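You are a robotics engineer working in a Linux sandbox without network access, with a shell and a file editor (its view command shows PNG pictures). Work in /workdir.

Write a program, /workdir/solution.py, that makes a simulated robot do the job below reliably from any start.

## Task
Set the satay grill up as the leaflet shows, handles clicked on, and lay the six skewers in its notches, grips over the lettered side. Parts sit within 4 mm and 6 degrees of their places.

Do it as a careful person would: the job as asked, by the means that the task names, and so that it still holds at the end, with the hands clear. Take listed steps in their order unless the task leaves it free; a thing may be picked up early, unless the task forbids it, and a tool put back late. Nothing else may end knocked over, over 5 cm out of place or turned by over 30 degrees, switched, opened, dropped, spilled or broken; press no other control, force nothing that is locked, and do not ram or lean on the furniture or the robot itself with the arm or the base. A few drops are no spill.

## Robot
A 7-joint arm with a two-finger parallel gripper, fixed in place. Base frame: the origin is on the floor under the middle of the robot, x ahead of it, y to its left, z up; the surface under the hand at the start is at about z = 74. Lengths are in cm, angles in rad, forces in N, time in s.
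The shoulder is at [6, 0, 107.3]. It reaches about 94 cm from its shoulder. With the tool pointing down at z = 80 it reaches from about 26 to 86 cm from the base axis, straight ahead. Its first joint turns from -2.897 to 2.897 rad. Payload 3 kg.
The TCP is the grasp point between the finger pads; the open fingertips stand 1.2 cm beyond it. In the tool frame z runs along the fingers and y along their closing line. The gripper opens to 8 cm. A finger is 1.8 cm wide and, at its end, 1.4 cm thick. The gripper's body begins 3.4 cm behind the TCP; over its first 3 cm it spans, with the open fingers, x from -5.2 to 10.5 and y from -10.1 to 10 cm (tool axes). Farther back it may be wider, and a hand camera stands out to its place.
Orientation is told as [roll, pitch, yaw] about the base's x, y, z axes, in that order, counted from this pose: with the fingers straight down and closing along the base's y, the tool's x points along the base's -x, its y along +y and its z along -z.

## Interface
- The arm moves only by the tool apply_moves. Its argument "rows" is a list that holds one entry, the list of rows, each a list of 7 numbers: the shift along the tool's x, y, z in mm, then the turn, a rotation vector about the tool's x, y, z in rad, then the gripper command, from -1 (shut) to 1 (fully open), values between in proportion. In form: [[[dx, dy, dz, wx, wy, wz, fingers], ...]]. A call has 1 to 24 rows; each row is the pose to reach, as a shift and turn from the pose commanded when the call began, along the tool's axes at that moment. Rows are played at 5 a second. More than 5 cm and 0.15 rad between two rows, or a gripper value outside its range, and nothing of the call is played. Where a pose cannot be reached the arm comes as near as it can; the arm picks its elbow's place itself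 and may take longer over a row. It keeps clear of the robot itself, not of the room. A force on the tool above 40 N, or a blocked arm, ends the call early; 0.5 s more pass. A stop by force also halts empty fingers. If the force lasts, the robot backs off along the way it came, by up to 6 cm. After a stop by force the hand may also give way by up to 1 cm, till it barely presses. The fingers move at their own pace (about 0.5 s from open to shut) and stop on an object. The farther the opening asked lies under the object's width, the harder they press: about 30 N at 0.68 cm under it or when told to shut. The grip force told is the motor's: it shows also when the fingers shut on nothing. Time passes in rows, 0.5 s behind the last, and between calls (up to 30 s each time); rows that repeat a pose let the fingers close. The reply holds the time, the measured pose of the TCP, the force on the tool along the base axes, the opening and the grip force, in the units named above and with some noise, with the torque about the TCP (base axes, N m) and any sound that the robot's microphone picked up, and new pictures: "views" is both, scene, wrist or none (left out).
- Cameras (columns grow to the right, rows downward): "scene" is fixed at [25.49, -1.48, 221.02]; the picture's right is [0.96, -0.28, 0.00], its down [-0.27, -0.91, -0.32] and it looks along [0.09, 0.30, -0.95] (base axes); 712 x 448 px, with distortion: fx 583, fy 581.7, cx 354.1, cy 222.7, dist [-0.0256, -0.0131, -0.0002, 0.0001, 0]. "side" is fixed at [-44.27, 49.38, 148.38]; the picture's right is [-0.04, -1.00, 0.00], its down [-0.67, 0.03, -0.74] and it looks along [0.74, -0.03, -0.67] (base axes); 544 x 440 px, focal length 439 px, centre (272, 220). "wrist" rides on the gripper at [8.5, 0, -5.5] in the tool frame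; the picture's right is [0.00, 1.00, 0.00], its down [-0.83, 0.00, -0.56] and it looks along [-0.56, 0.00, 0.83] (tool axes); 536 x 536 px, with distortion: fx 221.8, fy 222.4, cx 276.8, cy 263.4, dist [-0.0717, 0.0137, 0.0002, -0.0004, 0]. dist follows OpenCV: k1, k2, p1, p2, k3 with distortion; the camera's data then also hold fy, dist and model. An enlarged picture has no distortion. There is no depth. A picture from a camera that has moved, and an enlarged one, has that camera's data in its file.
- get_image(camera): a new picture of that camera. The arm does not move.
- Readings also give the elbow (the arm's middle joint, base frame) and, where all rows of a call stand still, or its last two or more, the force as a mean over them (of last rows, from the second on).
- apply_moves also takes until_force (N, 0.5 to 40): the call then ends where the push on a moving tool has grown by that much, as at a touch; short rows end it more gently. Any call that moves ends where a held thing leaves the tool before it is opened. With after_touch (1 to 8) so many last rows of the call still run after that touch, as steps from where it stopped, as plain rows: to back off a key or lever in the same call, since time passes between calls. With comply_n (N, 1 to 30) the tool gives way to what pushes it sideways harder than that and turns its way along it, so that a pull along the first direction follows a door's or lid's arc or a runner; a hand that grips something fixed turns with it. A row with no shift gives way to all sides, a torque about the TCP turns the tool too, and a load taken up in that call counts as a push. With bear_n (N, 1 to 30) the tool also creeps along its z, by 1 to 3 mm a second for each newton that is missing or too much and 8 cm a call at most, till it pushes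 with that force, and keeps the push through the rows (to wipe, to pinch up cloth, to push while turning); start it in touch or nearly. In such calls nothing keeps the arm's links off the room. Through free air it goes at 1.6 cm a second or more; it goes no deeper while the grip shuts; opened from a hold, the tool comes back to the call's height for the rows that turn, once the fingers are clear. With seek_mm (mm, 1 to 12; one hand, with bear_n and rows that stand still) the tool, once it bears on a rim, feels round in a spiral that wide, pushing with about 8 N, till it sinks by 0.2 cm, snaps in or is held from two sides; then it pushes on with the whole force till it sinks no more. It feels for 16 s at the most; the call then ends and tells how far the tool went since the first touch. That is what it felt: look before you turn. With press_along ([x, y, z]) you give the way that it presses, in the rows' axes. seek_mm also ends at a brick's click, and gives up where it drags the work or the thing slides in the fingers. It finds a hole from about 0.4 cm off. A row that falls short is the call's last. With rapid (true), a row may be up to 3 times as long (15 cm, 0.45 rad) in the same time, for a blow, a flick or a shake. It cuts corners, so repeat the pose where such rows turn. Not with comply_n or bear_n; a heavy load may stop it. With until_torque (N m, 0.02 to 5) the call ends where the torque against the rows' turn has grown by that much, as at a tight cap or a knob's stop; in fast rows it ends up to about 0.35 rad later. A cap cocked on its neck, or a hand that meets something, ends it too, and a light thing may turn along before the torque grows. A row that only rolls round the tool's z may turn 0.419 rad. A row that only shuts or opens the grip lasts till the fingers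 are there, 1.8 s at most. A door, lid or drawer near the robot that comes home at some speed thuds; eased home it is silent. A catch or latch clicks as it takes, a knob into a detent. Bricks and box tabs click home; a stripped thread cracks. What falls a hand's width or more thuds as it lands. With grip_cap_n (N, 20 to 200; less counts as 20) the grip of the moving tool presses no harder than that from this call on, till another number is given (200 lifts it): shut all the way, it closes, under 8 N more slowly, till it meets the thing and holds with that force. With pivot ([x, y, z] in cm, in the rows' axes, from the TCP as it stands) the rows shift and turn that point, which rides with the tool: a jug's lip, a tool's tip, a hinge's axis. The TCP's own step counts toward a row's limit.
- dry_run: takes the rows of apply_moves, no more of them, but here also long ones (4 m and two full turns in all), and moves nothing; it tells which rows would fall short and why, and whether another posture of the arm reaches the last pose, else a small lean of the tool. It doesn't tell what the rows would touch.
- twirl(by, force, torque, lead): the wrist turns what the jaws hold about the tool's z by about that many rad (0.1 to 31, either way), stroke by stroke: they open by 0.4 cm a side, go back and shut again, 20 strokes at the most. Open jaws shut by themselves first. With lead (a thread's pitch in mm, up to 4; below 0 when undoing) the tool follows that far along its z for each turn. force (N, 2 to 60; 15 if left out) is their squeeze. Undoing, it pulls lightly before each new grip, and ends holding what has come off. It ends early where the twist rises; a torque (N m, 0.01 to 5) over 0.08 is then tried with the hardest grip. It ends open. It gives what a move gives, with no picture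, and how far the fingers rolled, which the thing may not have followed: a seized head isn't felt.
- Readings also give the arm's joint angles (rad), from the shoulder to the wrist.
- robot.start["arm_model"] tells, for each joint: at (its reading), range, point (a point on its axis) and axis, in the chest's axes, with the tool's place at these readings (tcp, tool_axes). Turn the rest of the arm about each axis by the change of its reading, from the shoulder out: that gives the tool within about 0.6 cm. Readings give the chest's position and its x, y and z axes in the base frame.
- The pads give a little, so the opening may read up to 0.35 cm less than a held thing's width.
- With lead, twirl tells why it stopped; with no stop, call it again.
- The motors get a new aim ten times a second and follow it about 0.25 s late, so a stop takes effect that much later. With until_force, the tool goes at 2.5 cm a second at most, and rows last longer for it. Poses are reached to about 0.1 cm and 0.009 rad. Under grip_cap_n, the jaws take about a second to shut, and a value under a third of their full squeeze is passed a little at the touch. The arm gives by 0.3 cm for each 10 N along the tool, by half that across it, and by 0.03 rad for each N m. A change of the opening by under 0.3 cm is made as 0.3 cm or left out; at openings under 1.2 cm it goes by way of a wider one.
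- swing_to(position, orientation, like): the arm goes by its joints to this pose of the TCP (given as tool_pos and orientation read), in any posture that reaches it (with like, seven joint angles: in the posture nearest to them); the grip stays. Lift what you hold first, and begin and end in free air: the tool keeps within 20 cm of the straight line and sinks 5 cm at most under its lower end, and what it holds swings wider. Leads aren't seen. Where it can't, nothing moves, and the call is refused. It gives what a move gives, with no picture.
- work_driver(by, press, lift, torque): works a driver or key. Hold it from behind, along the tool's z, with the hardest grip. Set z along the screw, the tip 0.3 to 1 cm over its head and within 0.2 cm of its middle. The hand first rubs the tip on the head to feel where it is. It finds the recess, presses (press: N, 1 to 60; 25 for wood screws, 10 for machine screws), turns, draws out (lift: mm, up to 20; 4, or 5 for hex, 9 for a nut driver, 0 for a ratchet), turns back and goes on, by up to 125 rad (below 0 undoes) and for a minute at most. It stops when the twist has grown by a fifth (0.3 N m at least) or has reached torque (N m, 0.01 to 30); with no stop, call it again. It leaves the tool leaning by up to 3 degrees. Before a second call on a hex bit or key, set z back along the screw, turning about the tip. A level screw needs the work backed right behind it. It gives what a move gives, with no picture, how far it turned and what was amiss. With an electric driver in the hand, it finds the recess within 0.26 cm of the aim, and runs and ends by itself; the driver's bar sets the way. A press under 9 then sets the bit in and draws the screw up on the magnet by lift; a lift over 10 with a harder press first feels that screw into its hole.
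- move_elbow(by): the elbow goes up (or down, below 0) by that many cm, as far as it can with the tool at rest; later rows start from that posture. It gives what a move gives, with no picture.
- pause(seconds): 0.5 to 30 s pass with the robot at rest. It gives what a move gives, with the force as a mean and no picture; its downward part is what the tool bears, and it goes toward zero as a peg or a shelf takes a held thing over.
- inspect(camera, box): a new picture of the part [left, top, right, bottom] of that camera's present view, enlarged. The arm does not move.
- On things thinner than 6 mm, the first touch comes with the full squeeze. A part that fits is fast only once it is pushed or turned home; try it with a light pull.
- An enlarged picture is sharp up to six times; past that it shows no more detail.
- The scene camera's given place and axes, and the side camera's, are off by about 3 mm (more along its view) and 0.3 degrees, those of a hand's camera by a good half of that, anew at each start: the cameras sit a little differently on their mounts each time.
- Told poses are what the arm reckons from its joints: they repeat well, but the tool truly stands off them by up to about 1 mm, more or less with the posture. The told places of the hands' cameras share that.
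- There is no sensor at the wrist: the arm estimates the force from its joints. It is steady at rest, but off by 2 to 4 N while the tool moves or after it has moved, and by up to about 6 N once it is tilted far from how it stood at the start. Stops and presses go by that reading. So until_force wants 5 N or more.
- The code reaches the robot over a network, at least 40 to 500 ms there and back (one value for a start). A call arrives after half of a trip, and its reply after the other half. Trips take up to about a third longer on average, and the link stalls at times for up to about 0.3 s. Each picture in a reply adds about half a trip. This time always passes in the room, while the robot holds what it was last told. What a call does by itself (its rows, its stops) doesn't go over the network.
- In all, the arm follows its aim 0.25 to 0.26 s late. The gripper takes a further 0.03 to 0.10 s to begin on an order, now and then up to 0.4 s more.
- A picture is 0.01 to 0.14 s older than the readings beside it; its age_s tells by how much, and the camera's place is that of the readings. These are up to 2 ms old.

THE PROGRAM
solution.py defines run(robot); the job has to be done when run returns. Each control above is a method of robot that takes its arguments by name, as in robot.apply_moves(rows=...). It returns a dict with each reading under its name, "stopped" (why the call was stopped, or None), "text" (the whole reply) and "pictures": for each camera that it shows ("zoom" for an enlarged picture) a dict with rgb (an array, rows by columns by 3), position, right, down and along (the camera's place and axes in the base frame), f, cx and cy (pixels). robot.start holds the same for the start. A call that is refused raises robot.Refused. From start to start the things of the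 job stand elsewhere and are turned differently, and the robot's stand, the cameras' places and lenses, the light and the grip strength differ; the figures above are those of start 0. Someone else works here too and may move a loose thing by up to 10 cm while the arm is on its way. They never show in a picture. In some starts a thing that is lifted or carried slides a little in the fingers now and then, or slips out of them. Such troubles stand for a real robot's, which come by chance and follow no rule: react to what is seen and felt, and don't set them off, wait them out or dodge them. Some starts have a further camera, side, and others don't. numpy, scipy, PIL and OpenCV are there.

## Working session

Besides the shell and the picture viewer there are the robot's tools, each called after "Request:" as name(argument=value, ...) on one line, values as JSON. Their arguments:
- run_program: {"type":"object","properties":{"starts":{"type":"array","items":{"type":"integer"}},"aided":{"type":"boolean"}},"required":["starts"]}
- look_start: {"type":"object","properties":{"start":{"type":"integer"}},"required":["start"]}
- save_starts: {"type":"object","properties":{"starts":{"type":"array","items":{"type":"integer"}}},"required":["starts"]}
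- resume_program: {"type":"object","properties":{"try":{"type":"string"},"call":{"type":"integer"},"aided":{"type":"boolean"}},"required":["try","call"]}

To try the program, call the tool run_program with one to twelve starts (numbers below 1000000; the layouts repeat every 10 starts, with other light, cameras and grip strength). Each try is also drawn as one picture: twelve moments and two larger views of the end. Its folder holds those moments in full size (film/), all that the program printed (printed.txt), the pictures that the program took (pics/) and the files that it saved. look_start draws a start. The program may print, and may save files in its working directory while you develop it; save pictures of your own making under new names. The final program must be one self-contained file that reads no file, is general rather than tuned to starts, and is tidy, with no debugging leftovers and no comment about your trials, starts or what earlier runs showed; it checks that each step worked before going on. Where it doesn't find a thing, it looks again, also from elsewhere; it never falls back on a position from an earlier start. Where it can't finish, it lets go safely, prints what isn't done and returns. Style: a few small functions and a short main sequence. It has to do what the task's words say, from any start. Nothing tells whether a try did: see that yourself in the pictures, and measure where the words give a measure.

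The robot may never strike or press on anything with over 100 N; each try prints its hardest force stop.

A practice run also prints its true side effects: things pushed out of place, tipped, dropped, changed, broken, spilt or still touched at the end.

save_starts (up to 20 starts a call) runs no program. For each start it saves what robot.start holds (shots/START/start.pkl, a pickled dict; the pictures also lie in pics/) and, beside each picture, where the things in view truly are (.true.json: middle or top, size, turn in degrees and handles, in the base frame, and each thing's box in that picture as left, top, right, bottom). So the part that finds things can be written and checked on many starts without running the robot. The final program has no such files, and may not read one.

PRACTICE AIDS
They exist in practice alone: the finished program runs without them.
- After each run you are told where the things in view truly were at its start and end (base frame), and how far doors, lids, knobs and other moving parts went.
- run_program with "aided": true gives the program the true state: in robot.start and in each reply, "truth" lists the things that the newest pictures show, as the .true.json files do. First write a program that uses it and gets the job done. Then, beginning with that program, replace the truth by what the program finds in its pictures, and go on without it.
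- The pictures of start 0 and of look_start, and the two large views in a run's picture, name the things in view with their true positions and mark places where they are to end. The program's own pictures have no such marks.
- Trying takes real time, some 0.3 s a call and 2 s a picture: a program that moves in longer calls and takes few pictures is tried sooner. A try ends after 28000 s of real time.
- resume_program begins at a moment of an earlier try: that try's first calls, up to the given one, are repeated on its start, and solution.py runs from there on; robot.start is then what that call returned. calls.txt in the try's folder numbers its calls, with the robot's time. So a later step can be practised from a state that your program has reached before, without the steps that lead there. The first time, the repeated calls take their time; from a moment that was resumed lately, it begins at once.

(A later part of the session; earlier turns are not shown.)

Request:
run_program(starts=[20,21,22,23,24,25,26,27,28,29], aided=true)

```text
start 20: the program ran to its end; ended at 301 s after 176 calls; force stops 0; side effects: none; picture: runs/045_start20/film.png
truly, at the start (base frame, cm): grill firebox middle [39.8, 41.1, 79.1], turned -46.0 degrees; fire grate middle [20.2, 57.0, 76.2], turned 46.0 degrees; charcoal log middle [9.3, 65.1, 75.7], turned 103.0 degrees; charcoal log middle [36.2, 80.6, 75.7], turned 87.0 degrees; charcoal log middle [12.3, 75.1, 75.7], turned -147.0 degrees; charcoal log middle [23.5, 80.1, 75.7], turned 25.0 degrees; notched rail middle [27.5, 29.0, 76.3], turned -41.0 degrees; notched rail middle [30.3, 32.3, 76.3], turned -41.0 degrees; shrimp skewer middle [47.5, 7.2, 75.4], turned -123.0 degrees; vegetable skewer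 middle [72.4, 19.7, 75.6], turned -150.0 degrees; shrimp skewer middle [56.6, 9.7, 75.5], turned 45.0 degrees; shrimp skewer middle [60.2, 13.3, 75.5], turned 45.0 degrees; vegetable skewer middle [67.7, 38.6, 74.8], turned -143.0 degrees; shrimp skewer middle [63.8, 16.9, 75.5], turned 45.0 degrees; grill handle middle [-5.2, 65.8, 75.2], turned -88.0 degrees; grill handle middle [3.4, 53.8, 75.2], turned 150.0 degrees
truly, at the end (base frame, cm): grill firebox middle [39.8, 41.1, 79.1], turned -46.0 degrees; fire grate middle [20.2, 57.0, 76.2], turned 46.0 degrees; charcoal log middle [9.3, 65.2, 75.7], turned 103.0 degrees; charcoal log middle [36.2, 80.6, 75.7], turned 87.0 degrees; charcoal log middle [12.3, 75.1, 75.7], turned -147.0 degrees; charcoal log middle [23.5, 80.1, 75.7], turned 25.0 degrees; notched rail middle [27.5, 29.0, 76.3], turned -41.0 degrees; notched rail middle [30.3, 32.3, 76.3], turned -41.0 degrees; shrimp skewer middle [47.5, 7.2, 75.4], turned -123.0 degrees; vegetable skewer middle [72.4, 19.7, 75.6], turned -150.0 degrees; shrimp skewer middle [56.6, 9.7, 75.5], turned 45.0 degrees; shrimp skewer middle [60.2, 13.3, 75.5], turned 45.0 degrees; vegetable skewer middle [67.7, 38.6, 74.8], turned -143.0 degrees; shrimp skewer middle [63.8, 16.9, 75.5], turned 45.0 degrees; grill handle middle [51.2, 29.5, 81.7], turned -45.0 degrees; grill handle middle [28.4, 52.8, 81.7], turned 134.0 degrees
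Trying again: the arm was stopped on its way (None)
Trying again: the arm was stopped on its way (None)

start 21: the program ran to its end; ended at 304 s after 163 calls; force stops 0; side effects: none; picture: runs/045_start21/film.png
truly, at the start (base frame, cm): grill firebox middle [55.6, 33.3, 79.1], turned -47.0 degrees; fire grate middle [35.1, 54.7, 76.2], turned 60.0 degrees; charcoal log middle [18.4, 62.1, 75.7], turned -41.0 degrees; charcoal log middle [37.6, 77.9, 75.7], turned -71.0 degrees; charcoal log middle [22.8, 72.0, 75.7], turned 49.0 degrees; charcoal log middle [55.1, 50.7, 75.7], turned -134.0 degrees; notched rail middle [42.2, 22.3, 76.3], turned -46.0 degrees; notched rail middle [45.4, 25.4, 76.3], turned -46.0 degrees; shrimp skewer middle [64.1, -4.0, 75.1], turned -128.0 degrees; vegetable skewer middle [81.6, 13.4, 75.6], turned 45.0 degrees; shrimp skewer middle [70.7, 2.6, 75.5], turned 45.0 degrees; shrimp skewer middle [74.4, 6.2, 75.5], turned 45.0 degrees; vegetable skewer middle [86.1, 15.4, 75.6], turned -132.0 degrees; shrimp skewer middle [78.0, 9.8, 75.5], turned 45.0 degrees; grill handle middle [9.8, 56.2, 75.2], turned 31.0 degrees; grill handle middle [18.1, 44.9, 75.2], turned 59.0 degrees
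truly, at the end (base frame, cm): grill firebox middle [55.6, 33.3, 79.1], turned -47.0 degrees; fire grate middle [35.1, 54.7, 76.2], turned 60.0 degrees; charcoal log middle [18.4, 62.1, 75.7], turned -41.0 degrees; charcoal log middle [37.6, 77.9, 75.7], turned -71.0 degrees; charcoal log middle [22.8, 72.0, 75.7], turned 49.0 degrees; charcoal log middle [55.1, 50.7, 75.7], turned -134.0 degrees; notched rail middle [42.2, 22.3, 76.3], turned -46.0 degrees; notched rail middle [45.4, 25.4, 76.3], turned -46.0 degrees; shrimp skewer middle [64.1, -4.0, 75.1], turned -128.0 degrees; vegetable skewer middle [81.6, 13.4, 75.6], turned 45.0 degrees; shrimp skewer middle [70.7, 2.6, 75.5], turned 45.0 degrees; shrimp skewer middle [74.4, 6.2, 75.5], turned 45.0 degrees; vegetable skewer middle [86.1, 15.4, 75.6], turned -132.0 degrees; shrimp skewer middle [78.0, 9.8, 75.5], turned 45.0 degrees; grill handle middle [66.6, 21.3, 81.7], turned -47.0 degrees; grill handle middle [44.6, 45.3, 81.7], turned -47.0 degrees
Trying again: the arm was stopped on its way (None)
Trying again: the arm was stopped on its way (None)

start 22: the program ran to its end; ended at 289 s after 167 calls; force stops 0; side effects: none; picture: runs/045_start22/film.png
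truly, at the start (base frame, cm): grill firebox middle [46.8, 34.4, 79.1], turned -51.0 degrees; fire grate middle [28.2, 53.8, 76.2], turned 49.0 degrees; charcoal log middle [5.3, 55.6, 75.7], turned -61.0 degrees; charcoal log middle [43.1, 79.4, 75.7], turned -140.0 degrees; charcoal log middle [37.4, 74.4, 75.7], turned -138.0 degrees; charcoal log middle [58.0, 48.3, 75.7], turned 3.0 degrees; notched rail middle [37.1, 17.5, 76.3], turned -50.0 degrees; notched rail middle [40.4, 20.3, 76.3], turned -50.0 degrees; shrimp skewer middle [58.3, -5.4, 75.1], turned -142.0 degrees; vegetable skewer middle [75.6, 11.9, 75.6], turned 40.0 degrees; shrimp skewer middle [63.8, 2.1, 75.5], turned 40.0 degrees; shrimp skewer middle [67.7, 5.4, 75.5], turned 40.0 degrees; vegetable skewer middle [72.2, 37.4, 74.8], turned -136.0 degrees; shrimp skewer middle [71.7, 8.7, 75.5], turned 40.0 degrees; grill handle middle [16.0, 39.3, 75.2], turned 79.0 degrees; grill handle middle [17.9, 60.5, 75.2], turned 118.0 degrees
truly, at the end (base frame, cm): grill firebox middle [46.8, 34.4, 79.1], turned -51.0 degrees; fire grate middle [28.2, 53.8, 76.2], turned 49.0 degrees; charcoal log middle [5.3, 55.6, 75.7], turned -61.0 degrees; charcoal log middle [43.1, 79.4, 75.7], turned -140.0 degrees; charcoal log middle [37.4, 74.4, 75.7], turned -138.0 degrees; charcoal log middle [58.0, 48.3, 75.7], turned 3.0 degrees; notched rail middle [37.1, 17.5, 76.3], turned -50.0 degrees; notched rail middle [40.4, 20.3, 76.3], turned -50.0 degrees; shrimp skewer middle [58.3, -5.4, 75.1], turned -142.0 degrees; vegetable skewer middle [75.6, 11.9, 75.6], turned 40.0 degrees; shrimp skewer middle [63.8, 2.1, 75.5], turned 40.0 degrees; shrimp skewer middle [67.7, 5.4, 75.5], turned 40.0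 degrees; vegetable skewer middle [72.2, 37.4, 74.8], turned -136.0 degrees; shrimp skewer middle [71.7, 8.7, 75.5], turned 40.0 degrees; grill handle middle [36.7, 47.1, 81.7], turned -52.0 degrees; grill handle middle [57.0, 21.6, 81.7], turned 129.0 degrees
Trying again: the arm was stopped on its way (None)
Trying again: the arm was stopped on its way (None)

start 23: the program ran to its end; ended at 267 s after 165 calls; force stops 0; side effects: none; picture: runs/045_start23/film.png
truly, at the start (base frame, cm): grill firebox middle [52.0, 14.6, 79.1], turned -92.0 degrees; fire grate middle [53.0, 41.7, 76.2], turned 0.0 degrees; charcoal log middle [44.5, 60.5, 75.7], turned -143.0 degrees; charcoal log middle [71.4, 32.0, 75.7], turned 77.0 degrees; charcoal log middle [56.3, 57.9, 75.7], turned -175.0 degrees; charcoal log middle [66.7, 57.7, 75.7], turned 74.0 degrees; notched rail middle [35.3, 18.3, 76.3], turned -91.0 degrees; notched rail middle [39.7, 18.2, 76.3], turned -91.0 degrees; shrimp skewer middle [36.0, -12.8, 75.5], turned 2.0 degrees; vegetable skewer middle [69.2, 13.7, 74.8], turned -163.0 degrees; shrimp skewer middle [42.3, -18.3, 75.5], turned -3.0 degrees; shrimp skewer middle [47.4, -18.5, 75.5], turned -3.0 degrees; vegetable skewer middle [60.3, -21.4, 75.6], turned 2.0 degrees; shrimp skewer middle [52.5, -18.7, 75.5], turned -3.0 degrees; grill handle middle [34.4, 48.6, 75.2], turned -21.0 degrees; grill handle middle [33.1, 63.1, 75.2], turned 53.0 degrees
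truly, at the end (base frame, cm): grill firebox middle [52.0, 14.6, 79.1], turned -92.0 degrees; fire grate middle [53.0, 41.7, 76.2], turned 0.0 degrees; charcoal log middle [44.5, 60.5, 75.7], turned -143.0 degrees; charcoal log middle [71.4, 32.0, 75.7], turned 77.0 degrees; charcoal log middle [56.3, 57.9, 75.7], turned -175.0 degrees; charcoal log middle [66.7, 57.7, 75.7], turned 74.0 degrees; notched rail middle [35.3, 18.3, 76.3], turned -91.0 degrees; notched rail middle [39.7, 18.2, 76.3], turned -91.0 degrees; shrimp skewer middle [36.0, -12.8, 75.5], turned 2.0 degrees; vegetable skewer middle [69.2, 13.7, 74.8], turned -163.0 degrees; shrimp skewer middle [42.3, -18.3, 75.5], turned -3.0 degrees; shrimp skewer middle [47.4, -18.5, 75.5], turned -3.0 degrees; vegetable skewer middle [60.3, -21.4, 75.6], turned 2.0 degrees; shrimp skewer middle [52.5, -18.7, 75.5], turned -3.0 degrees; grill handle middle [52.5, 30.9, 81.7], turned -92.0 degrees; grill handle middle [51.6, -1.7, 81.7], turned -91.0 degrees
Trying again: the arm was stopped on its way (None)
Trying again: the arm was stopped on its way (None)

start 24: the program ran to its end; ended at 380 s after 200 calls; force stops 0; side effects: none; picture: runs/045_start24/film.png
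truly, at the start (base frame, cm): grill firebox middle [58.7, 22.5, 79.1], turned -41.0 degrees; fire grate middle [37.7, 39.0, 76.2], turned 48.0 degrees; charcoal log middle [16.9, 55.0, 75.7], turned -80.0 degrees; charcoal log middle [42.0, 71.8, 75.7], turned -67.0 degrees; charcoal log middle [33.5, 63.1, 75.7], turned 123.0 degrees; charcoal log middle [29.2, 50.2, 75.7], turned -68.0 degrees; notched rail middle [42.2, 8.3, 76.3], turned -49.0 degrees; notched rail middle [45.5, 11.2, 76.3], turned -49.0 degrees; shrimp skewer middle [61.3, -14.3, 75.2], turned -135.0 degrees; vegetable skewer middle [82.6, -1.9, 75.6], turned 45.0 degrees; shrimp skewer middle [71.8, -12.7, 75.5], turned 45.0 degrees; shrimp skewer middle [75.4, -9.1, 75.5], turned 45.0 degrees; vegetable skewer middle [86.2, 1.7, 75.6], turned 45.0 degrees; shrimp skewer middle [79.0, -5.5, 75.5], turned 45.0 degrees; grill handle middle [13.9, 40.1, 75.2], turned -78.0 degrees; grill handle middle [25.9, 24.2, 75.2], turned -106.0 degrees
truly, at the end (base frame, cm): grill firebox middle [58.7, 22.5, 79.1], turned -41.0 degrees; fire grate middle [37.7, 39.0, 76.2], turned 48.0 degrees; charcoal log middle [16.9, 55.0, 75.7], turned -80.0 degrees; charcoal log middle [42.0, 71.8, 75.7], turned -67.0 degrees; charcoal log middle [33.5, 63.1, 75.7], turned 123.0 degrees; charcoal log middle [29.2, 50.2, 75.7], turned -68.0 degrees; notched rail middle [42.2, 8.3, 76.3], turned -49.0 degrees; notched rail middle [45.5, 11.2, 76.3], turned -49.0 degrees; shrimp skewer middle [61.3, -14.3, 75.2], turned -135.0 degrees; vegetable skewer middle [82.6, -1.9, 75.6], turned 45.0 degrees; shrimp skewer middle [71.8, -12.7, 75.5], turned 45.0 degrees; shrimp skewer middle [75.4, -9.1, 75.5], turned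 45.0 degrees; vegetable skewer middle [86.2, 1.7, 75.6], turned 45.0 degrees; shrimp skewer middle [79.0, -5.5, 75.5], turned 45.0 degrees; grill handle middle [71.0, 11.9, 81.7], turned -40.0 degrees; grill handle middle [46.4, 33.2, 81.7], turned 139.0 degrees
Trying again: the arm was stopped on its way (None)
Trying again: a move was refused (row 1 steps farther than a row can; nothing moved)
Trying again: a move was refused (row 1 steps farther than a row can; nothing moved)
Trying again: the arm was stopped on its way (None)

start 25: the program ran to its end; ended at 343 s after 200 calls; force stops 0; side effects: none; picture: runs/045_start25/film.png
truly, at the start (base frame, cm): grill firebox middle [47.7, 41.4, 79.1], turned -40.0 degrees; fire grate middle [31.5, 60.9, 76.2], turned 46.0 degrees; charcoal log middle [5.0, 70.5, 75.7], turned -13.0 degrees; charcoal log middle [19.4, 74.0, 75.7], turned -112.0 degrees; charcoal log middle [51.3, 59.7, 75.7], turned -41.0 degrees; charcoal log middle [44.1, 78.2, 75.7], turned -141.0 degrees; notched rail middle [33.6, 29.8, 76.3], turned -44.0 degrees; notched rail middle [36.6, 33.0, 76.3], turned -44.0 degrees; shrimp skewer middle [60.2, 1.9, 75.5], turned 45.0 degrees; vegetable skewer middle [74.5, 16.4, 75.6], turned 45.0 degrees; shrimp skewer middle [63.8, 5.5, 75.5], turned 45.0 degrees; shrimp skewer middle [67.3, 9.2, 75.5], turned 45.0 degrees; vegetable skewer middle [82.7, 22.6, 75.4], turned -103.0 degrees; shrimp skewer middle [70.9, 12.8, 75.5], turned 45.0 degrees; grill handle middle [9.2, 56.0, 75.2], turned 76.0 degrees; grill handle middle [18.1, 43.9, 75.2], turned 54.0 degrees
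truly, at the end (base frame, cm): grill firebox middle [47.7, 41.4, 79.1], turned -40.0 degrees; fire grate middle [31.5, 60.9, 76.2], turned 46.0 degrees; charcoal log middle [5.0, 70.5, 75.7], turned -13.0 degrees; charcoal log middle [19.4, 74.0, 75.7], turned -112.0 degrees; charcoal log middle [51.3, 59.7, 75.7], turned -41.0 degrees; charcoal log middle [44.1, 78.2, 75.7], turned -141.0 degrees; notched rail middle [33.6, 29.8, 76.3], turned -44.0 degrees; notched rail middle [36.6, 33.0, 76.3], turned -44.0 degrees; shrimp skewer middle [60.2, 1.9, 75.5], turned 45.0 degrees; vegetable skewer middle [74.5, 16.4, 75.6], turned 45.0 degrees; shrimp skewer middle [63.8, 5.5, 75.5], turned 45.0 degrees; shrimp skewer middle [67.3, 9.2, 75.5], turned 45.0 degrees; vegetable skewer middle [82.7, 22.6, 75.4], turned -103.0 degrees; shrimp skewer middle [70.9, 12.8, 75.5], turned 45.0 degrees; grill handle middle [60.2, 31.0, 81.7], turned 140.0 degrees; grill handle middle [35.2, 51.9, 81.7], turned -39.0 degrees
Trying again: the arm was stopped on its way (None)
Trying again: the arm was stopped on its way (None)
Trying again: the arm was stopped on its way (stopped in row 4: the held thing left the tool; the commanded pose is now the measured one)

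start 26: the program ran to its end; ended at 488 s after 301 calls; force stops 0; side effects: none; picture: runs/045_start26/film.png
truly, at the start (base frame, cm): grill firebox middle [41.5, 40.5, 79.1], turned -42.0 degrees; fire grate middle [22.1, 59.9, 76.2], turned 45.0 degrees; charcoal log middle [3.5, 70.9, 75.7], turned -31.0 degrees; charcoal log middle [16.2, 75.3, 75.7], turned -101.0 degrees; charcoal log middle [37.6, 74.4, 75.7], turned -124.0 degrees; charcoal log middle [25.2, 83.9, 75.7], turned 138.0 degrees; notched rail middle [26.3, 30.0, 76.3], turned -47.0 degrees; notched rail middle [29.5, 33.0, 76.3], turned -47.0 degrees; shrimp skewer middle [50.6, 1.2, 75.2], turned 38.0 degrees; vegetable skewer middle [67.2, 19.7, 75.6], turned 47.0 degrees; shrimp skewer middle [56.7, 8.5, 75.5], turned 47.0 degrees; shrimp skewer middle [60.2, 12.2, 75.5], turned 47.0 degrees; vegetable skewer middle [62.1, 40.7, 74.8], turned -116.0 degrees; shrimp skewer middle [63.7, 16.0, 75.5], turned 47.0 degrees; grill handle middle [2.3, 54.5, 75.2], turned 54.0 degrees; grill handle middle [10.6, 44.1, 75.2], turned 67.0 degrees
truly, at the end (base frame, cm): grill firebox middle [41.5, 40.5, 79.1], turned -42.0 degrees; fire grate middle [21.7, 59.6, 76.2], turned 46.0 degrees; charcoal log middle [3.5, 70.9, 75.7], turned -31.0 degrees; charcoal log middle [16.2, 75.3, 75.7], turned -101.0 degrees; charcoal log middle [37.6, 74.4, 75.7], turned -124.0 degrees; charcoal log middle [25.2, 83.9, 75.7], turned 138.0 degrees; notched rail middle [26.3, 30.0, 76.3], turned -47.0 degrees; notched rail middle [29.5, 33.0, 76.3], turned -47.0 degrees; shrimp skewer middle [50.6, 1.2, 75.2], turned 38.0 degrees; vegetable skewer middle [67.2, 19.7, 75.6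], turned 47.0 degrees; shrimp skewer middle [56.7, 8.5, 75.5], turned 47.0 degrees; shrimp skewer middle [60.2, 12.2, 75.5], turned 47.0 degrees; vegetable skewer middle [62.1, 40.7, 74.8], turned -116.0 degrees; shrimp skewer middle [63.7, 16.0, 75.5], turned 47.0 degrees; grill handle middle [53.5, 29.5, 81.7], turned -43.0 degrees; grill handle middle [29.4, 51.5, 81.7], turned -42.0 degrees
Trying again: the arm was stopped on its way (None)
Trying again: the arm was stopped on its way (None)
Trying again: the handle is not where it was
Trying again: the handle was not caught
Trying again: the arm was stopped on its way (stopped in row 3: the held thing left the tool; the commanded pose is now the measured one)

start 27: the program ran to its end; ended at 290 s after 154 calls; force stops 0; side effects: none; picture: runs/045_start27/film.png
truly, at the start (base frame, cm): grill firebox middle [41.3, 49.9, 79.1], turned -36.0 degrees; fire grate middle [19.9, 65.1, 76.2], turned 44.0 degrees; charcoal log middle [-0.3, 80.8, 75.7], turned 137.0 degrees; charcoal log middle [16.7, 78.6, 75.7], turned 50.0 degrees; charcoal log middle [45.9, 65.3, 75.7], turned -144.0 degrees; charcoal log middle [30.0, 83.1, 75.7], turned 132.0 degrees; notched rail middle [28.7, 35.7, 76.3], turned -45.0 degrees; notched rail middle [31.8, 38.8, 76.3], turned -45.0 degrees; shrimp skewer middle [46.1, 13.1, 74.7], turned 46.0 degrees; vegetable skewer middle [68.1, 29.3, 75.6], turned 51.0 degrees; shrimp skewer middle [58.3, 13.1, 75.5], turned -129.0 degrees; shrimp skewer middle [61.7, 21.4, 75.5], turned 51.0 degrees; vegetable skewer middle [74.7, 31.7, 75.6], turned -138.0 degrees; shrimp skewer middle [64.9, 25.4, 75.5], turned 51.0 degrees; grill handle middle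 [2.3, 64.5, 75.2], turned 83.0 degrees; grill handle middle [10.4, 48.2, 75.2], turned -137.0 degrees
truly, at the end (base frame, cm): grill firebox middle [41.3, 49.9, 79.1], turned -36.0 degrees; fire grate middle [19.9, 65.1, 76.2], turned 44.0 degrees; charcoal log middle [-0.3, 80.8, 75.7], turned 137.0 degrees; charcoal log middle [16.7, 78.6, 75.7], turned 50.0 degrees; charcoal log middle [45.9, 65.3, 75.7], turned -144.0 degrees; charcoal log middle [30.0, 83.1, 75.7], turned 132.0 degrees; notched rail middle [28.7, 35.7, 76.3], turned -45.0 degrees; notched rail middle [31.8, 38.8, 76.3], turned -45.0 degrees; shrimp skewer middle [46.1, 13.1, 74.7], turned 46.0 degrees; vegetable skewer middle [68.1, 29.3, 75.6], turned 51.0 degrees; shrimp skewer middle [58.3, 13.1, 75.5], turned -129.0 degrees; shrimp skewer middle [61.7, 21.4, 75.5], turned 51.0 degrees; vegetable skewer middle [74.7, 31.7, 75.6], turned -138.0 degrees; shrimp skewer middle [64.9, 25.4, 75.5], turned 51.0 degrees; grill handle middle [54.4, 40.2, 81.7], turned -36.0 degrees; grill handle middle [28.2, 59.5, 81.7], turned 144.0 degrees
Trying again: the arm was stopped on its way (None)
Trying again: the arm was stopped on its way (None)

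start 28: the program ran to its end; ended at 344 s after 205 calls; force stops 0; side effects: none; picture: runs/045_start28/film.png
truly, at the start (base frame, cm): grill firebox middle [60.0, 15.6, 79.1], turned -94.0 degrees; fire grate middle [58.0, 41.7, 76.2], turned 0.0 degrees; charcoal log middle [49.2, 54.1, 75.7], turned 0.0 degrees; charcoal log middle [55.0, 53.1, 75.7], turned -2.0 degrees; charcoal log middle [62.1, 55.5, 75.7], turned -3.0 degrees; charcoal log middle [73.2, 54.8, 75.7], turned -147.0 degrees; notched rail middle [41.4, 18.1, 76.3], turned -98.0 degrees; notched rail middle [45.8, 17.5, 76.3], turned -98.0 degrees; shrimp skewer middle [40.8, -17.7, 75.5], turned -1.0 degrees; vegetable skewer middle [61.2, -17.9, 75.6], turned -1.0 degrees; shrimp skewer middle [45.9, -17.7, 75.5], turned -1.0 degrees; shrimp skewer middle [51.0, -17.8, 75.5], turned -1.0 degrees; vegetable skewer middle [83.1, -12.5, 74.8], turned 163.0 degrees; shrimp skewer middle [56.1, -17.8, 75.5], turned -1.0 degrees; grill handle middle [57.9, 66.7, 75.2], turned 100.0 degrees; grill handle middle [40.5, 49.2, 75.2], turned 1.0 degrees
truly, at the end (base frame, cm): grill firebox middle [60.0, 15.6, 79.1], turned -94.0 degrees; fire grate middle [58.0, 41.7, 76.2], turned 0.0 degrees; charcoal log middle [49.2, 54.1, 75.7], turned 0.0 degrees; charcoal log middle [55.0, 53.1, 75.7], turned -2.0 degrees; charcoal log middle [62.1, 55.5, 75.7], turned -3.0 degrees; charcoal log middle [73.2, 54.8, 75.7], turned -147.0 degrees; notched rail middle [41.4, 18.1, 76.3], turned -98.0 degrees; notched rail middle [45.8, 17.5, 76.3], turned -98.0 degrees; shrimp skewer middle [40.8, -17.7, 75.5], turned -1.0 degrees; vegetable skewer middle [61.2, -17.9,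 75.6], turned -1.0 degrees; shrimp skewer middle [45.9, -17.7, 75.5], turned -1.0 degrees; shrimp skewer middle [51.0, -17.8, 75.5], turned -1.0 degrees; vegetable skewer middle [83.1, -12.5, 74.8], turned 163.0 degrees; shrimp skewer middle [56.1, -17.8, 75.5], turned -1.0 degrees; grill handle middle [53.4, 61.2, 75.2], turned 95.0 degrees; grill handle middle [61.2, 31.8, 81.7], turned -94.0 degrees
Trying again: the arm was stopped on its way (None)
Trying again: the arm was stopped on its way (None)
Trying again: the arm was stopped on its way (None)
Trying again: the arm was stopped on its way (None)
Trying again: the arm was stopped on its way (stopped in row 1: the held thing left the tool; the commanded pose is now the measured one)
Trying again: the arm was stopped on its way (None)
Trying again: the arm was stopped on its way (None)

start 29: the program ran to its end; ended at 296 s after 177 calls; force stops 3, the hardest at 76 N; side effects: none; picture: runs/045_start29/film.png
truly, at the start (base frame, cm): grill firebox middle [39.6, 45.7, 79.1], turned 137.0 degrees; fire grate middle [15.9, 58.4, 76.2], turned 41.0 degrees; charcoal log middle [-11.6, 60.9, 75.7], turned 38.0 degrees; charcoal log middle [-1.9, 75.0, 75.7], turned 41.0 degrees; charcoal log middle [35.2, 78.9, 75.7], turned 78.0 degrees; charcoal log middle [17.1, 80.9, 75.7], turned -49.0 degrees; notched rail middle [23.8, 24.9, 76.3], turned -44.0 degrees; notched rail middle [26.9, 28.0, 76.3], turned -44.0 degrees; shrimp skewer middle [46.9, 5.8, 75.5], turned 45.0 degrees; vegetable skewer middle [61.2, 20.3, 75.6], turned 45.0 degrees; shrimp skewer middle [50.5, 9.4, 75.5], turned 45.0 degrees; shrimp skewer middle [54.0, 13.0, 75.5], turned 45.0 degrees; vegetable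 skewer middle [75.8, 29.5, 74.9], turned 101.0 degrees; shrimp skewer middle [57.6, 16.7, 75.5], turned 45.0 degrees; grill handle middle [6.2, 63.3, 75.2], turned 143.0 degrees; grill handle middle [21.5, 41.7, 75.2], turned -137.0 degrees
truly, at the end (base frame, cm): grill firebox middle [39.6, 45.7, 79.1], turned 137.0 degrees; fire grate middle [15.9, 58.4, 76.2], turned 41.0 degrees; charcoal log middle [-11.6, 60.9, 75.7], turned 38.0 degrees; charcoal log middle [-1.9, 75.0, 75.7], turned 41.0 degrees; charcoal log middle [35.2, 78.9, 75.7], turned 78.0 degrees; charcoal log middle [17.1, 80.9, 75.7], turned -49.0 degrees; notched rail middle [23.8, 24.9, 76.3], turned -44.0 degrees; notched rail middle [26.9, 28.0, 76.3], turned -44.0 degrees; shrimp skewer middle [46.9, 5.8, 75.5], turned 45.0 degrees; vegetable skewer middle [61.2, 20.3, 75.6], turned 45.0 degrees; shrimp skewer middle [50.5, 9.4, 75.5], turned 45.0 degrees; shrimp skewer middle [54.0, 13.0, 75.5], turned 45.0 degrees; vegetable skewer middle [75.8, 29.5, 74.9], turned 101.0 degrees; shrimp skewer middle [57.6, 16.7, 75.5], turned 45.0 degrees; grill handle middle [51.4, 34.5, 81.7], turned -42.0 degrees; grill handle middle [27.7, 56.9, 81.7], turned -43.0 degrees
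Trying again: the arm was stopped on its way (None)
Trying again: the arm was stopped on its way (None)
```

```bash
cd /workdir; for d in runs/045_start*; do echo == ${d##*/}; grep -E "FORCED|TROUBLE|TIP|holes|press|END|STOPPED|RUMM|seen.*handle" $d/log.txt | awk '{c=substr($1,2)+0; if (c>26) print}' | grep -v "stopped on its way" | sed -E 's/ s=.*err=\[[^]]*\]//; s/^\[[0-9]+ [0-9]+s\] //; s/ handle$//; s/(seen|RUMMAGED|handle) \[([^ ]+ [^ ]+ [^ ]+) [^]]*\]/\1@\2/; s/holes (-?1) ([^ ]*)[0-9] ([^ ]*)[0-9]$/h\1:\2,\3/; s/(press \w+).*/\1/; s/FORCED DROP handle/DROP/' | tr '\n' ';' | cut -c1-900; echo; done
```

```text
== 045_start20
seen@3.31 53.77 74.1;seen@-5.38 65.92 74.12;DROP@13.34 54.76 82.7;seen@11.55 54.68 75.54;h-1:0.07,-0.03;h1:0.05,-0.06;press True;DROP@11.86 63.61 81.52;seen@11.31 59.68 74.12 tilt=90;h-1:0.05,0.10;h1:1.30,0.00;TIP 1;h-1:0.07,0.05;h1:0.09,-0.05;press True;END [(81.7, 0), (81.7, 0)];

== 045_start21
DROP@23.73 46.25 81.56;seen@21.33 45.5 74.07;h-1:0.05,0.01;h1:0.06,0.05;press True;DROP@25.24 54.97 81.44;seen@23.59 56.08 74.07;h-1:0.03,0.04;h1:0.07,0.04;press True;END [(81.7, 0), (81.7, 0)];

== 045_start22
DROP@16.79 39.86 81.48;seen@16.16 39.37 74.08;h-1:0.03,0.02;h1:0.04,-0.01;press True;DROP@28.39 56.27 82.51;seen@23.9 60.57 74.29 tilt=107;h-1:0.66,0.06;h1:0.01,0.08;TIP -1;h-1:0.02,0.05;h1:0.05,-0.05;press True;END [(81.7, 0), (81.7, 0)];

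== 045_start23
DROP@34.34 48.71 81.41;seen@33.7 48.75 74.04;h-1:0.12,0.05;h1:0.07,0.04;press True;DROP@44.73 50.68 81.4;seen@43.59 52.13 74.05;h-1:0.02,-0.00;h1:0.08,0.09;press True;END [(81.7, 0), (81.7, 0)];

== 045_start24
DROP@26.77 24.78 81.44;seen@25.88 24.05 74.03;TROUBLE a move was refused (row 1 steps farther than a row can; nothing moved);TROUBLE a move was refused (row 1 steps farther than a row can; nothing moved);h-1:0.00,-0.07;h1:0.08,0.03;press True;DROP@26.2 41.73 81.53;seen@24.12 41.77 74.02;h-1:0.05,0.03;h1:-0.03,-0.01;press True;END [(81.7, 0), (81.7, 0)];

== 045_start25
DROP@12.84 49.15 81.45;seen@12.88 49.73 74.04;h-1:0.02,0.02;h1:0.06,0.06;press True;DROP@11.63 56.09 81.46;seen@10.91 60.54 74.01 tilt=90;seen@9.38 56.55 74.01 tilt=90;h-1:1.30,0.03;h1:0.05,0.05;TIP -1;h-1:0.11,0.01;h1:0.05,0.02;press True;END [(81.7, 0), (81.7, 0)];

== 045_start26
DROP@12.25 45.26 81.36;seen@13.55 47.37 74.42 tilt=162;h-1:0.04,2.44;h1:0.03,1.58;TIP -1;h-1:1.30,0.04;h1:0.05,0.08;TIP -1;h-1:0.16,0.00;h1:0.10,0.02;press True;DROP@17.6 53.7 84.15;seen@14.94 52.19 75.12 tilt=75;TROUBLE the handle is not where it was;seen@14.19 52.77 75.09 tilt=71;TROUBLE the handle was not caught;h-1:1.30,0.10;h1:0.03,0.06;TIP -1;h-1:0.21,-0.04;h1:0.06,0.06;seen@1.37 53.5 73.98 tilt=90;h-1:1.40,0.04;h1:0.04,0.07;TIP -1;h-1:0.05,-0.05;h1:0.06,0.05;press True;END [(81.7, 0), (81.7, 0)];

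== 045_start27
DROP@11.58 49.26 81.34;seen@10.48 48.24 73.97;h-1:0.10,-0.07;h1:0.06,-0.03;press True;DROP@2.29 64.4 81.37;seen@2.35 64.53 73.96;h-1:0.10,-0.03;h1:0.05,0.01;press True;END [(81.7, 0), (81.7, 0)];

== 045_start28
DROP@40.47 49.35 81.48;seen@40.29 49.63 74.1;h-1:0.20,0.00;h1:0.17,0.03;press True;DROP@54.4 60.1 81.55;seen@52.94 62.51 74.09;seen@53.44 61.37 74.08;END [(75.2, 0), (81.7, 0)];

== 045_start29
DROP@14.39 61.98 82.51;seen@12.62 62.12 75.27;h-1:0.16,-0.00;h1:0.11,0.00;press True;DROP@15.18 42.86 82.33;seen@14.57 41.84 74.07;h-1:0.08,-0.00;h1:0.06,0.09;press True;END [(81.7, 0), (81.7, 0)];
```

```bash
cd /workdir; ls; ls tmp src; wc -l src/*; cat tmp/build.sh tmp/final.sh tmp/lg.sh
```

```text
old
pics
runs
shots
solution.py
src
start0
tmp
src:
a_geometry.py
b_parts.py
c_seeing.py
d_arm.py
e_bench.py
f_plans.py
g_job.py

tmp:
a.png
b.png
build.sh
c.png
chain.py
dev.py
devtail.py
e1.py
e2.py
e3.py
e4.py
e5.py
e6.py
e7.py
e8.py
e9.py
ed.py
elbow.py
endstats.py
exp1.py
exp2.py
exp3.py
exp4.py
exp5.py
exp6.py
final.sh
inhand.py
last.py
lg.sh
lib0.py
logs.py
m1.png
m2.png
mk.py
mkresume.py
mont.py
moved.py
o0.txt
o1
o1.txt
o2
o2.txt
p_4.png
p_above.png
p_leaf.png
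pics.py
plan20.png
plan21.png
plan22.png
plan23.png
plan24.png
plan25.png
plan26.png
plan27.png
plan28.png
plan29.png
plan_view.py
rev.py
rt.py
stats.py
sum.sh
t1.py
t10.py
t11.py
t12.py
t13.py
t14.py
t15.py
t16.py
t17.py
t18.py
t2.py
t20.py
t21.py
t22.py
t23.py
t24.py
t25.py
t26.py
t27.py
t28.py
t29.py
t3.py
t30.py
t31.py
t32.py
t33.py
t34.py
t35.py
t36.py
t4.py
t40.py
t41.py
t42.py
t5.py
t6.py
t7.py
t8.py
t9.py
things20.pkl
things21.pkl
things22.pkl
things23.pkl
things24.pkl
things25.pkl
things26.pkl
things27.pkl
things28.pkl
things29.pkl
tips.sh
tri.py
x1.py
x2.py
x3.py
x4.py
x5.py
x6.py
x_drop.py
  172 src/a_geometry.py
  202 src/b_parts.py
  270 src/c_seeing.py
  120 src/d_arm.py
  406 src/e_bench.py
  103 src/f_plans.py
  323 src/g_job.py
 1596 total
cd /workdir && cat src/[a-y]_*.py tmp/devtail.py > solution.py && python -c "import ast;ast.parse(open('solution.py').read())"
cd /workdir && cat src/[a-y]_*.py | grep -v '#DEV$' > solution.py && python -c "import ast;ast.parse(open('solution.py').read())" && ! grep -n -E "DEV|note\b|note_|dev_|six\(|open\(" solution.py
# usage: lg.sh start from-call to-call [grep -v pattern]
d=$(ls -d /workdir/runs/*$1 | tail -1)
awk -v a=${2:-0} -v b=${3:-9999} '{c=substr($1,2)+0; if (c>=a && c<=b) print}' $d/log.txt | grep -v -E "${4:-trial|sits|changed by as much}" | sed -E 's/refit box \[[^]]*\]/box/; s/(load|review) \[[^]]*\]/\1/; s/ firebox$//; s/ q \[.*//; s/ [0-9]+s\]/]/; s/; the commanded pose is now the measured one//' | cut -c1-${W:-170}
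```

```bash
cd /workdir; cat src/g_job.py
```

```text
# ---------------------------------------------------------------- handling

def approach(bench, plan):
    """Bring the hand just over the planned spot; returns whether the thing is still where the plan took it to be."""
    arm, thing, planned = bench.arm, plan.thing, plan.tool
    bench.travel(shifted(planned, z=9), max(plan.opening, 4.0))
    for height in (3.5, 1.0):
        bench.locate(thing, arm.look())
        if distance(plan.tool, planned) > 1 or not bench.is_free(shifted(plan.tool, z=0.2), plan.opening - 0.2, bench.ground(thing), 0):
            return False
        arm.asked_opening = plan.opening if height < 2 else arm.asked_opening
        arm.move(shifted(plan.tool, z=max(height, thing.kind.hold.top - thing.kind.hold.tips + 0.6)))
    return True


def lower(arm, T, pace=0.4):
    """Go down to a pose until something is felt; returns how far short of it the tool stopped."""
    arm.move(T, pace, until_force=8)
    return arm.tool[2, 3] - T[2, 3]


def pinch(bench, plan):
    arm, hold = bench.arm, plan.thing.kind.hold
    arm.settle(shifted(plan.tool, z=arm.tool[2, 3] - plan.tool[2, 3]))
    short = lower(arm, plan.tool)
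    if short > 0.4:
        bench.bumps.append(arm.tool)
        raise Trouble(f'the fingers met something beside the {plan.thing.kind.name}')
    arm.set_opening(hold.shut, grip_cap_n=hold.force)
    note('pinch', plan.thing.kind, short, arm.opening, arm.reply['finger_force'])  #DEV
    if not arm.grips(hold.width):
        arm.set_opening(plan.opening)
        raise Trouble(f'the {plan.thing.kind.name} was not caught')


def slide(bench, plan):
    """Draw a thing along the table."""
    arm = bench.arm
    if plan.opening:
        pinch(bench, plan)
    elif lower(arm, shifted(plan.tool, z=-0.8), 0.2) < 0.1:
        raise Trouble(f'the {plan.thing.kind.name} was not felt')
    else:
        arm.rise(-0.15)
    start = arm.tool
    arm.move(shifted(start, *plan.shift), 0.5, until_force=15)
    plan.thing.put(shifted(plan.thing.pose, *(arm.tool - start)[:2, 3]))
    if plan.opening:
        arm.set_opening(plan.opening)
    arm.rise(4)


def pick(bench, plan):
    thing = plan.thing
    pinch(bench, plan)
    bench.held, bench.grip = thing, shifted(plan.grip, z=bench.arm.tool[2, 3] - plan.tool[2, 3])
    bench.taken_from, bench.bumps = (thing.pose, thing.holder), []
    thing.put(thing.pose)


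def let_go(bench, T, holder=None, seat=None):
    """Open the fingers on the held part, which then lies at T, and draw them out."""
    arm, hold = bench.arm, bench.held.kind.hold
    bench.held.put(T, holder, seat)
    bench.held = None
    arm.set_opening(hold.width + hold.release)
    arm.rise(hold.top - hold.tips + 1, 1.0)


def set_down(bench, T, holder=None):
    bench.travel(shifted(T @ bench.grip, z=3))
    bench.arm.settle(shifted(T @ bench.grip, z=3))
    lower(bench.arm, T @ bench.grip)
    let_go(bench, T, holder)


def free_hand(bench):
    """Put a part that is still held back where it was taken from; one that has slipped is missed from now on."""
    arm, thing = bench.arm, bench.held
    if thing and arm.grips(thing.kind.hold.width):
        set_down(bench, *bench.taken_from)
    elif thing:
        thing.put(arm.tool @ inv(bench.grip))
        bench.forget(thing)
        bench.held = None
        arm.rise(5, 1.0)


def is_near(A, B, play):
    error = step_between(B, A)
    note('sits', error[:3], error[3:] / DEG)  #DEV
    return norm(error[:2]) < play and abs(error[2]) < 0.7 and norm(error[3:]) < 4 * DEG


def lay(bench, seat, goal):
    """Lower the held part into its seat, and let go once it is seen to be there."""
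    arm, thing = bench.arm, bench.held

    def at(offset):
        return bench.box.pose @ goal @ offset @ bench.grip

    entry = max(RIM + 0.8 - goal[2, 3], 1.5)
    bench.travel(at(pose(z=entry + 1.5)))
    if not bench.refit_load():
        bench.view_box()
        bench.travel(at(pose(z=entry + 1.5)))
    for nudge in ((0, 0), (0, 0.12), (0, -0.12)):
        arm.move(at(pose(z=entry)))
        bench.refit_load()
        for offset in seat.way or [pose(z=entry)]:
            arm.settle(at(pose(*nudge) @ offset))
        short = lower(arm, at(pose(*nudge, seat.drop)))
        bench.refit_load()
        note('lowered', short)  #DEV
        if short < 0.7 and is_near(thing.pose, bench.box.pose @ goal @ pose(z=seat.drop), 0.35):
            return let_go(bench, bench.box.pose @ goal, bench.box, seat)
        arm.rise(entry - seat.drop - short, 1.0)
    raise Trouble(f'the {thing.kind.name} does not go into its place')


def click_on(bench, handle):
    """Press a handle down its pegs with shut fingers, feeling round for them if it sits on top."""
    arm = bench.arm
    home = tool_at(*handle.grip_point + [0, 0, FINGERTIP], heading(arm.tool @ DOWN))
    arm.set_opening(0)
    for force, spiral in ((32, 6), (38, 10)):
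        arm.move(shifted(home, z=1.8), 1.0)
        arm.move(shifted(home, z=-1.2), 0.2, until_force=force)
        if not arm.heard('snap') and arm.reply['stopped']:
            arm.follow([arm.tool] * 3, bear_n=30, seek_mm=spiral)
        clicked = arm.heard('snap')
        note('press', clicked, arm.tool[2, 3] - home[2, 3], arm.reply['force'])  #DEV
        arm.rise(3, 1.0)
        if clicked:
            return
    bench.forget(handle)
    raise Trouble('a handle does not click on')


def tip_over(bench, handle, grip, side):
    """Roll a handle a quarter turn towards a side, by bearing on that edge with one open finger and drawing it outwards."""
    arm, opening = bench.arm, 5.4
    edge = handle.pose @ pose(0, side * (0.5 - opening / 2), 1.1) @ grip
    bench.travel(shifted(edge, z=1), opening)
    arm.settle(shifted(edge, z=1))
    if not 0.2 < lower(arm, shifted(edge, z=-0.7), 0.1) < 1.2:
        raise Trouble('the edge of the handle was not felt')
    note('felt', arm.tool[2, 3] - edge[2, 3], arm.reply['force'])  #DEV
    path = [shifted(arm.tool, *handle.pose[:3, :3] @ [0, side * y, -z]) for y, z in ((0, 0), (0, 0.35), (1.0, 0.45), (2.0, 0.75))]
    arm.follow([T for A, B in zip(path, path[1:]) for T in arm.line(A, B, 0.15)])


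def holes_towards(bench, handle, side):
    """Look at a handle from one side; returns how clearly its holes show on that side or on top."""
    poses = [handle.pose @ tool_at(0, 0, 12, turn - side * PI / 2) @ pose(2) for turn in (0, 0.6, -0.6)]
    view = bench.look_from(max(poses, key=bench.arm.reaches))
    bench.locate(handle, view)
    note('holes', side, *(hole_contrast(handle.pose, view, face) for face in (side, 0)))  #DEV
    return max(hole_contrast(handle.pose, view, face) for face in (side, 0))


def set_upright(bench, handle):
    """Put the held handle down where it was first seen, and tip it until no holes show."""
    grip = shifted(bench.grip, x=-bench.grip[0, 3])
    set_down(bench, max((handle.home, handle.home @ pose(yaw=PI)), key=lambda T: bench.arm.reaches(T @ grip)))
    for _ in range(5):
        contrast, side = max((holes_towards(bench, handle, side), side) for side in SIDES)
        if contrast < 0.5:
            handle.was_lost = False
            return
        note('TIP', side)  #DEV
        tip_over(bench, handle, grip, side)
    raise Trouble('a handle does not come upright')


# ---------------------------------------------------------------- the job

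def strays(bench, seats):
    """Look the firebox over, twice if in doubt; returns the parts that are off these seats, with their fits."""
    parts, views = [thing for thing in bench.things if thing.seat in seats], []
    for twist in (0.0, 1.3):
        views.append(bench.view_box(twist))
        fits = {part: bench.refit(part, views, 0.8) for part in parts}
        for part, found in fits.items(): note('review', found, part.kind, 'off', inv(part.pose) @ found.pose)  #DEV
        parts = [part for part, found in fits.items() if not (found.good(0.4) and is_near(found.pose, part.pose, part.seat.play))]
        if all(fits[part].good(0.85) for part in parts):
            break
    return [(part, fits[part]) for part in parts]


def nudge(bench, part, goal):
    """Shift a part a little where it lies; returns whether that could be done."""
    shift, ground = (goal - part.pose)[:2, 3], bench.ground(part)
    plan = plan_grasp(bench, part, [(grip, None) for grip in grips(part.kind)], ground) or plan_slide(bench, part, [shift], ground)
    note('NUDGE', part.kind, shift, plan and plan.opening)  #DEV
    if plan and approach(bench, plan):
        slide(bench, replace(plan, shift=shift))
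        return True
    return False


def review(bench, seats):
    """Nudge the parts that lie a little off their seats; one that is further off counts as loose again."""
    for _ in range(4):
        if not (wrong := strays(bench, seats)):
            return
        part, found = wrong[0]
        goal, seat = part.pose, part.seat
        part.put(found.pose)
        if not found.good(0.4):
            bench.forget(part)
            break
        if not (is_near(found.pose, goal, 1.2) and nudge(bench, part, goal)):
            break
        part.put(goal, bench.box, seat)
    raise Trouble(f'a {part.kind.name} is not in its place')


def fetch(bench, kind, ways):
    """Take up a part in one of these ways, sliding it within grasp first if need be; returns its goal."""
    bench.straighten()
    for _ in range(6):
        plan = plan_fetch(bench, kind, ways)
        note('PLAN', plan.thing.kind, plan.thing.pose, 'grip', plan.grip @ DOWN, plan.opening, plan.shift)  #DEV
        if approach(bench, plan):
            if plan.shift is None:
                pick(bench, plan)
                return plan.goal
            slide(bench, plan)
    raise Trouble(f'no {kind.name} could be brought within grasp')


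def fetch_fallen_rail(bench, stand, grip, goal):
    """Lean a fallen rail on the stand and close the fingers on it as they rise; returns its goal."""
    props = [seat for seat in RAIL_PROPS if bench.overhang(apply(stand.pose @ seat.place, [0, -3, 0])[:2]) < 0]
    prop = fetch(bench, FALLEN_RAIL, ways_in(bench, stand, props))
    arm, rail = bench.arm, bench.held
    bench.travel(shifted(stand.pose @ prop @ bench.grip, z=4))
    bench.refit_load()
    bench.locate(stand, arm.look())
    arm.settle(shifted(stand.pose @ prop @ bench.grip, z=2))
    lower(arm, stand.pose @ prop @ bench.grip, 0.2)
    arm.set_opening(FALLEN_RAIL.hold.width + FALLEN_RAIL.hold.release)
    lower(arm, shifted(level(stand.pose @ prop), z=-0.75) @ bench.grip)
    arm.set_opening(0)
    note('shut', arm.opening, arm.reply['finger_force'], arm.reply['force'], arm.tool[2, 3] - stand.pose[2, 3] - 1.2)  #DEV
    arm.rise(3, 0.125)
    if not arm.grips(RAIL.hold.width):
        raise Trouble('the fallen rail did not come upright')
    lower(arm, shifted(arm.tool, z=-3), 0.2)
    rail.kind, bench.grip = RAIL, shifted(grip, z=arm.tool[2, 3] - stand.pose[2, 3] - grip[2, 3])
    bench.taken_from = arm.tool @ inv(bench.grip), None
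    note('STOOD UP', arm.opening, arm.reply['finger_force'], bench.grip)  #DEV
    return goal


def fill(bench, seats):
    while empty := bench.empty(seats):
        seat, ways = empty[0], ways_in(bench, bench.box, empty[:1])
        if not bench.loose(seat.kind) and bench.loose(FALLEN_RAIL) and bench.loose(STAND):
            goal = fetch_fallen_rail(bench, *bench.loose(STAND), *ways[0])
        else:
            goal = fetch(bench, seat.kind, ways)
        part = bench.held
        if part.kind is not HANDLE:
            lay(bench, seat, goal)
            review(bench, seats)
        elif part.was_lost:
            set_upright(bench, part)
        else:
            lay(bench, seat, goal)
            click_on(bench, part)


def return_stand(bench):
    """Slide the rail stand back if it had to be drawn aside."""
    for _ in range(4):
        for stand in bench.loose(STAND):
            if distance(stand.pose, stand.home) < 1.5:
                return
            plan = plan_slide(bench, stand, [(stand.home - stand.pose)[:2, 3]], bench.ground(stand))
            if plan and approach(bench, plan):
                slide(bench, plan)
    raise Trouble('the rail stand is not back in its place')


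def insist(bench, step, *arguments):
    """Do a step; after a trouble, free the hand, look for what is missed and begin the step afresh."""
    for tries_left in reversed(range(8)):
        try:
            free_hand(bench)
            bench.search()
            return step(bench, *arguments)
        except Trouble as trouble:
            note('TROUBLE', trouble)  #DEV
            if not tries_left:
                raise
            print(f'Trying again: {trouble}')


def set_up(bench):
    bench.search(bench.find_box())
    for seats in (HANDLE_SEATS, GRATE_SEATS, LOG_SEATS, RAIL_SEATS):
        insist(bench, fill, seats)
    with suppress(Trouble):
        return_stand(bench)
    insist(bench, fill, SKEWER_SEATS)
    insist(bench, return_stand)


def run(robot):
    bench = Bench(robot)
    dev_start(robot, bench)  #DEV
    try:
        set_up(bench)
    except Trouble as trouble:
        with suppress(Trouble):
            free_hand(bench)
            bench.arm.rise(5)
        print(f'Stopped: {trouble}. Not in place:', ', '.join(seat.kind.name for seat in bench.empty(SEATS)) or 'no part')
    dev_end(robot, bench)  #DEV
```

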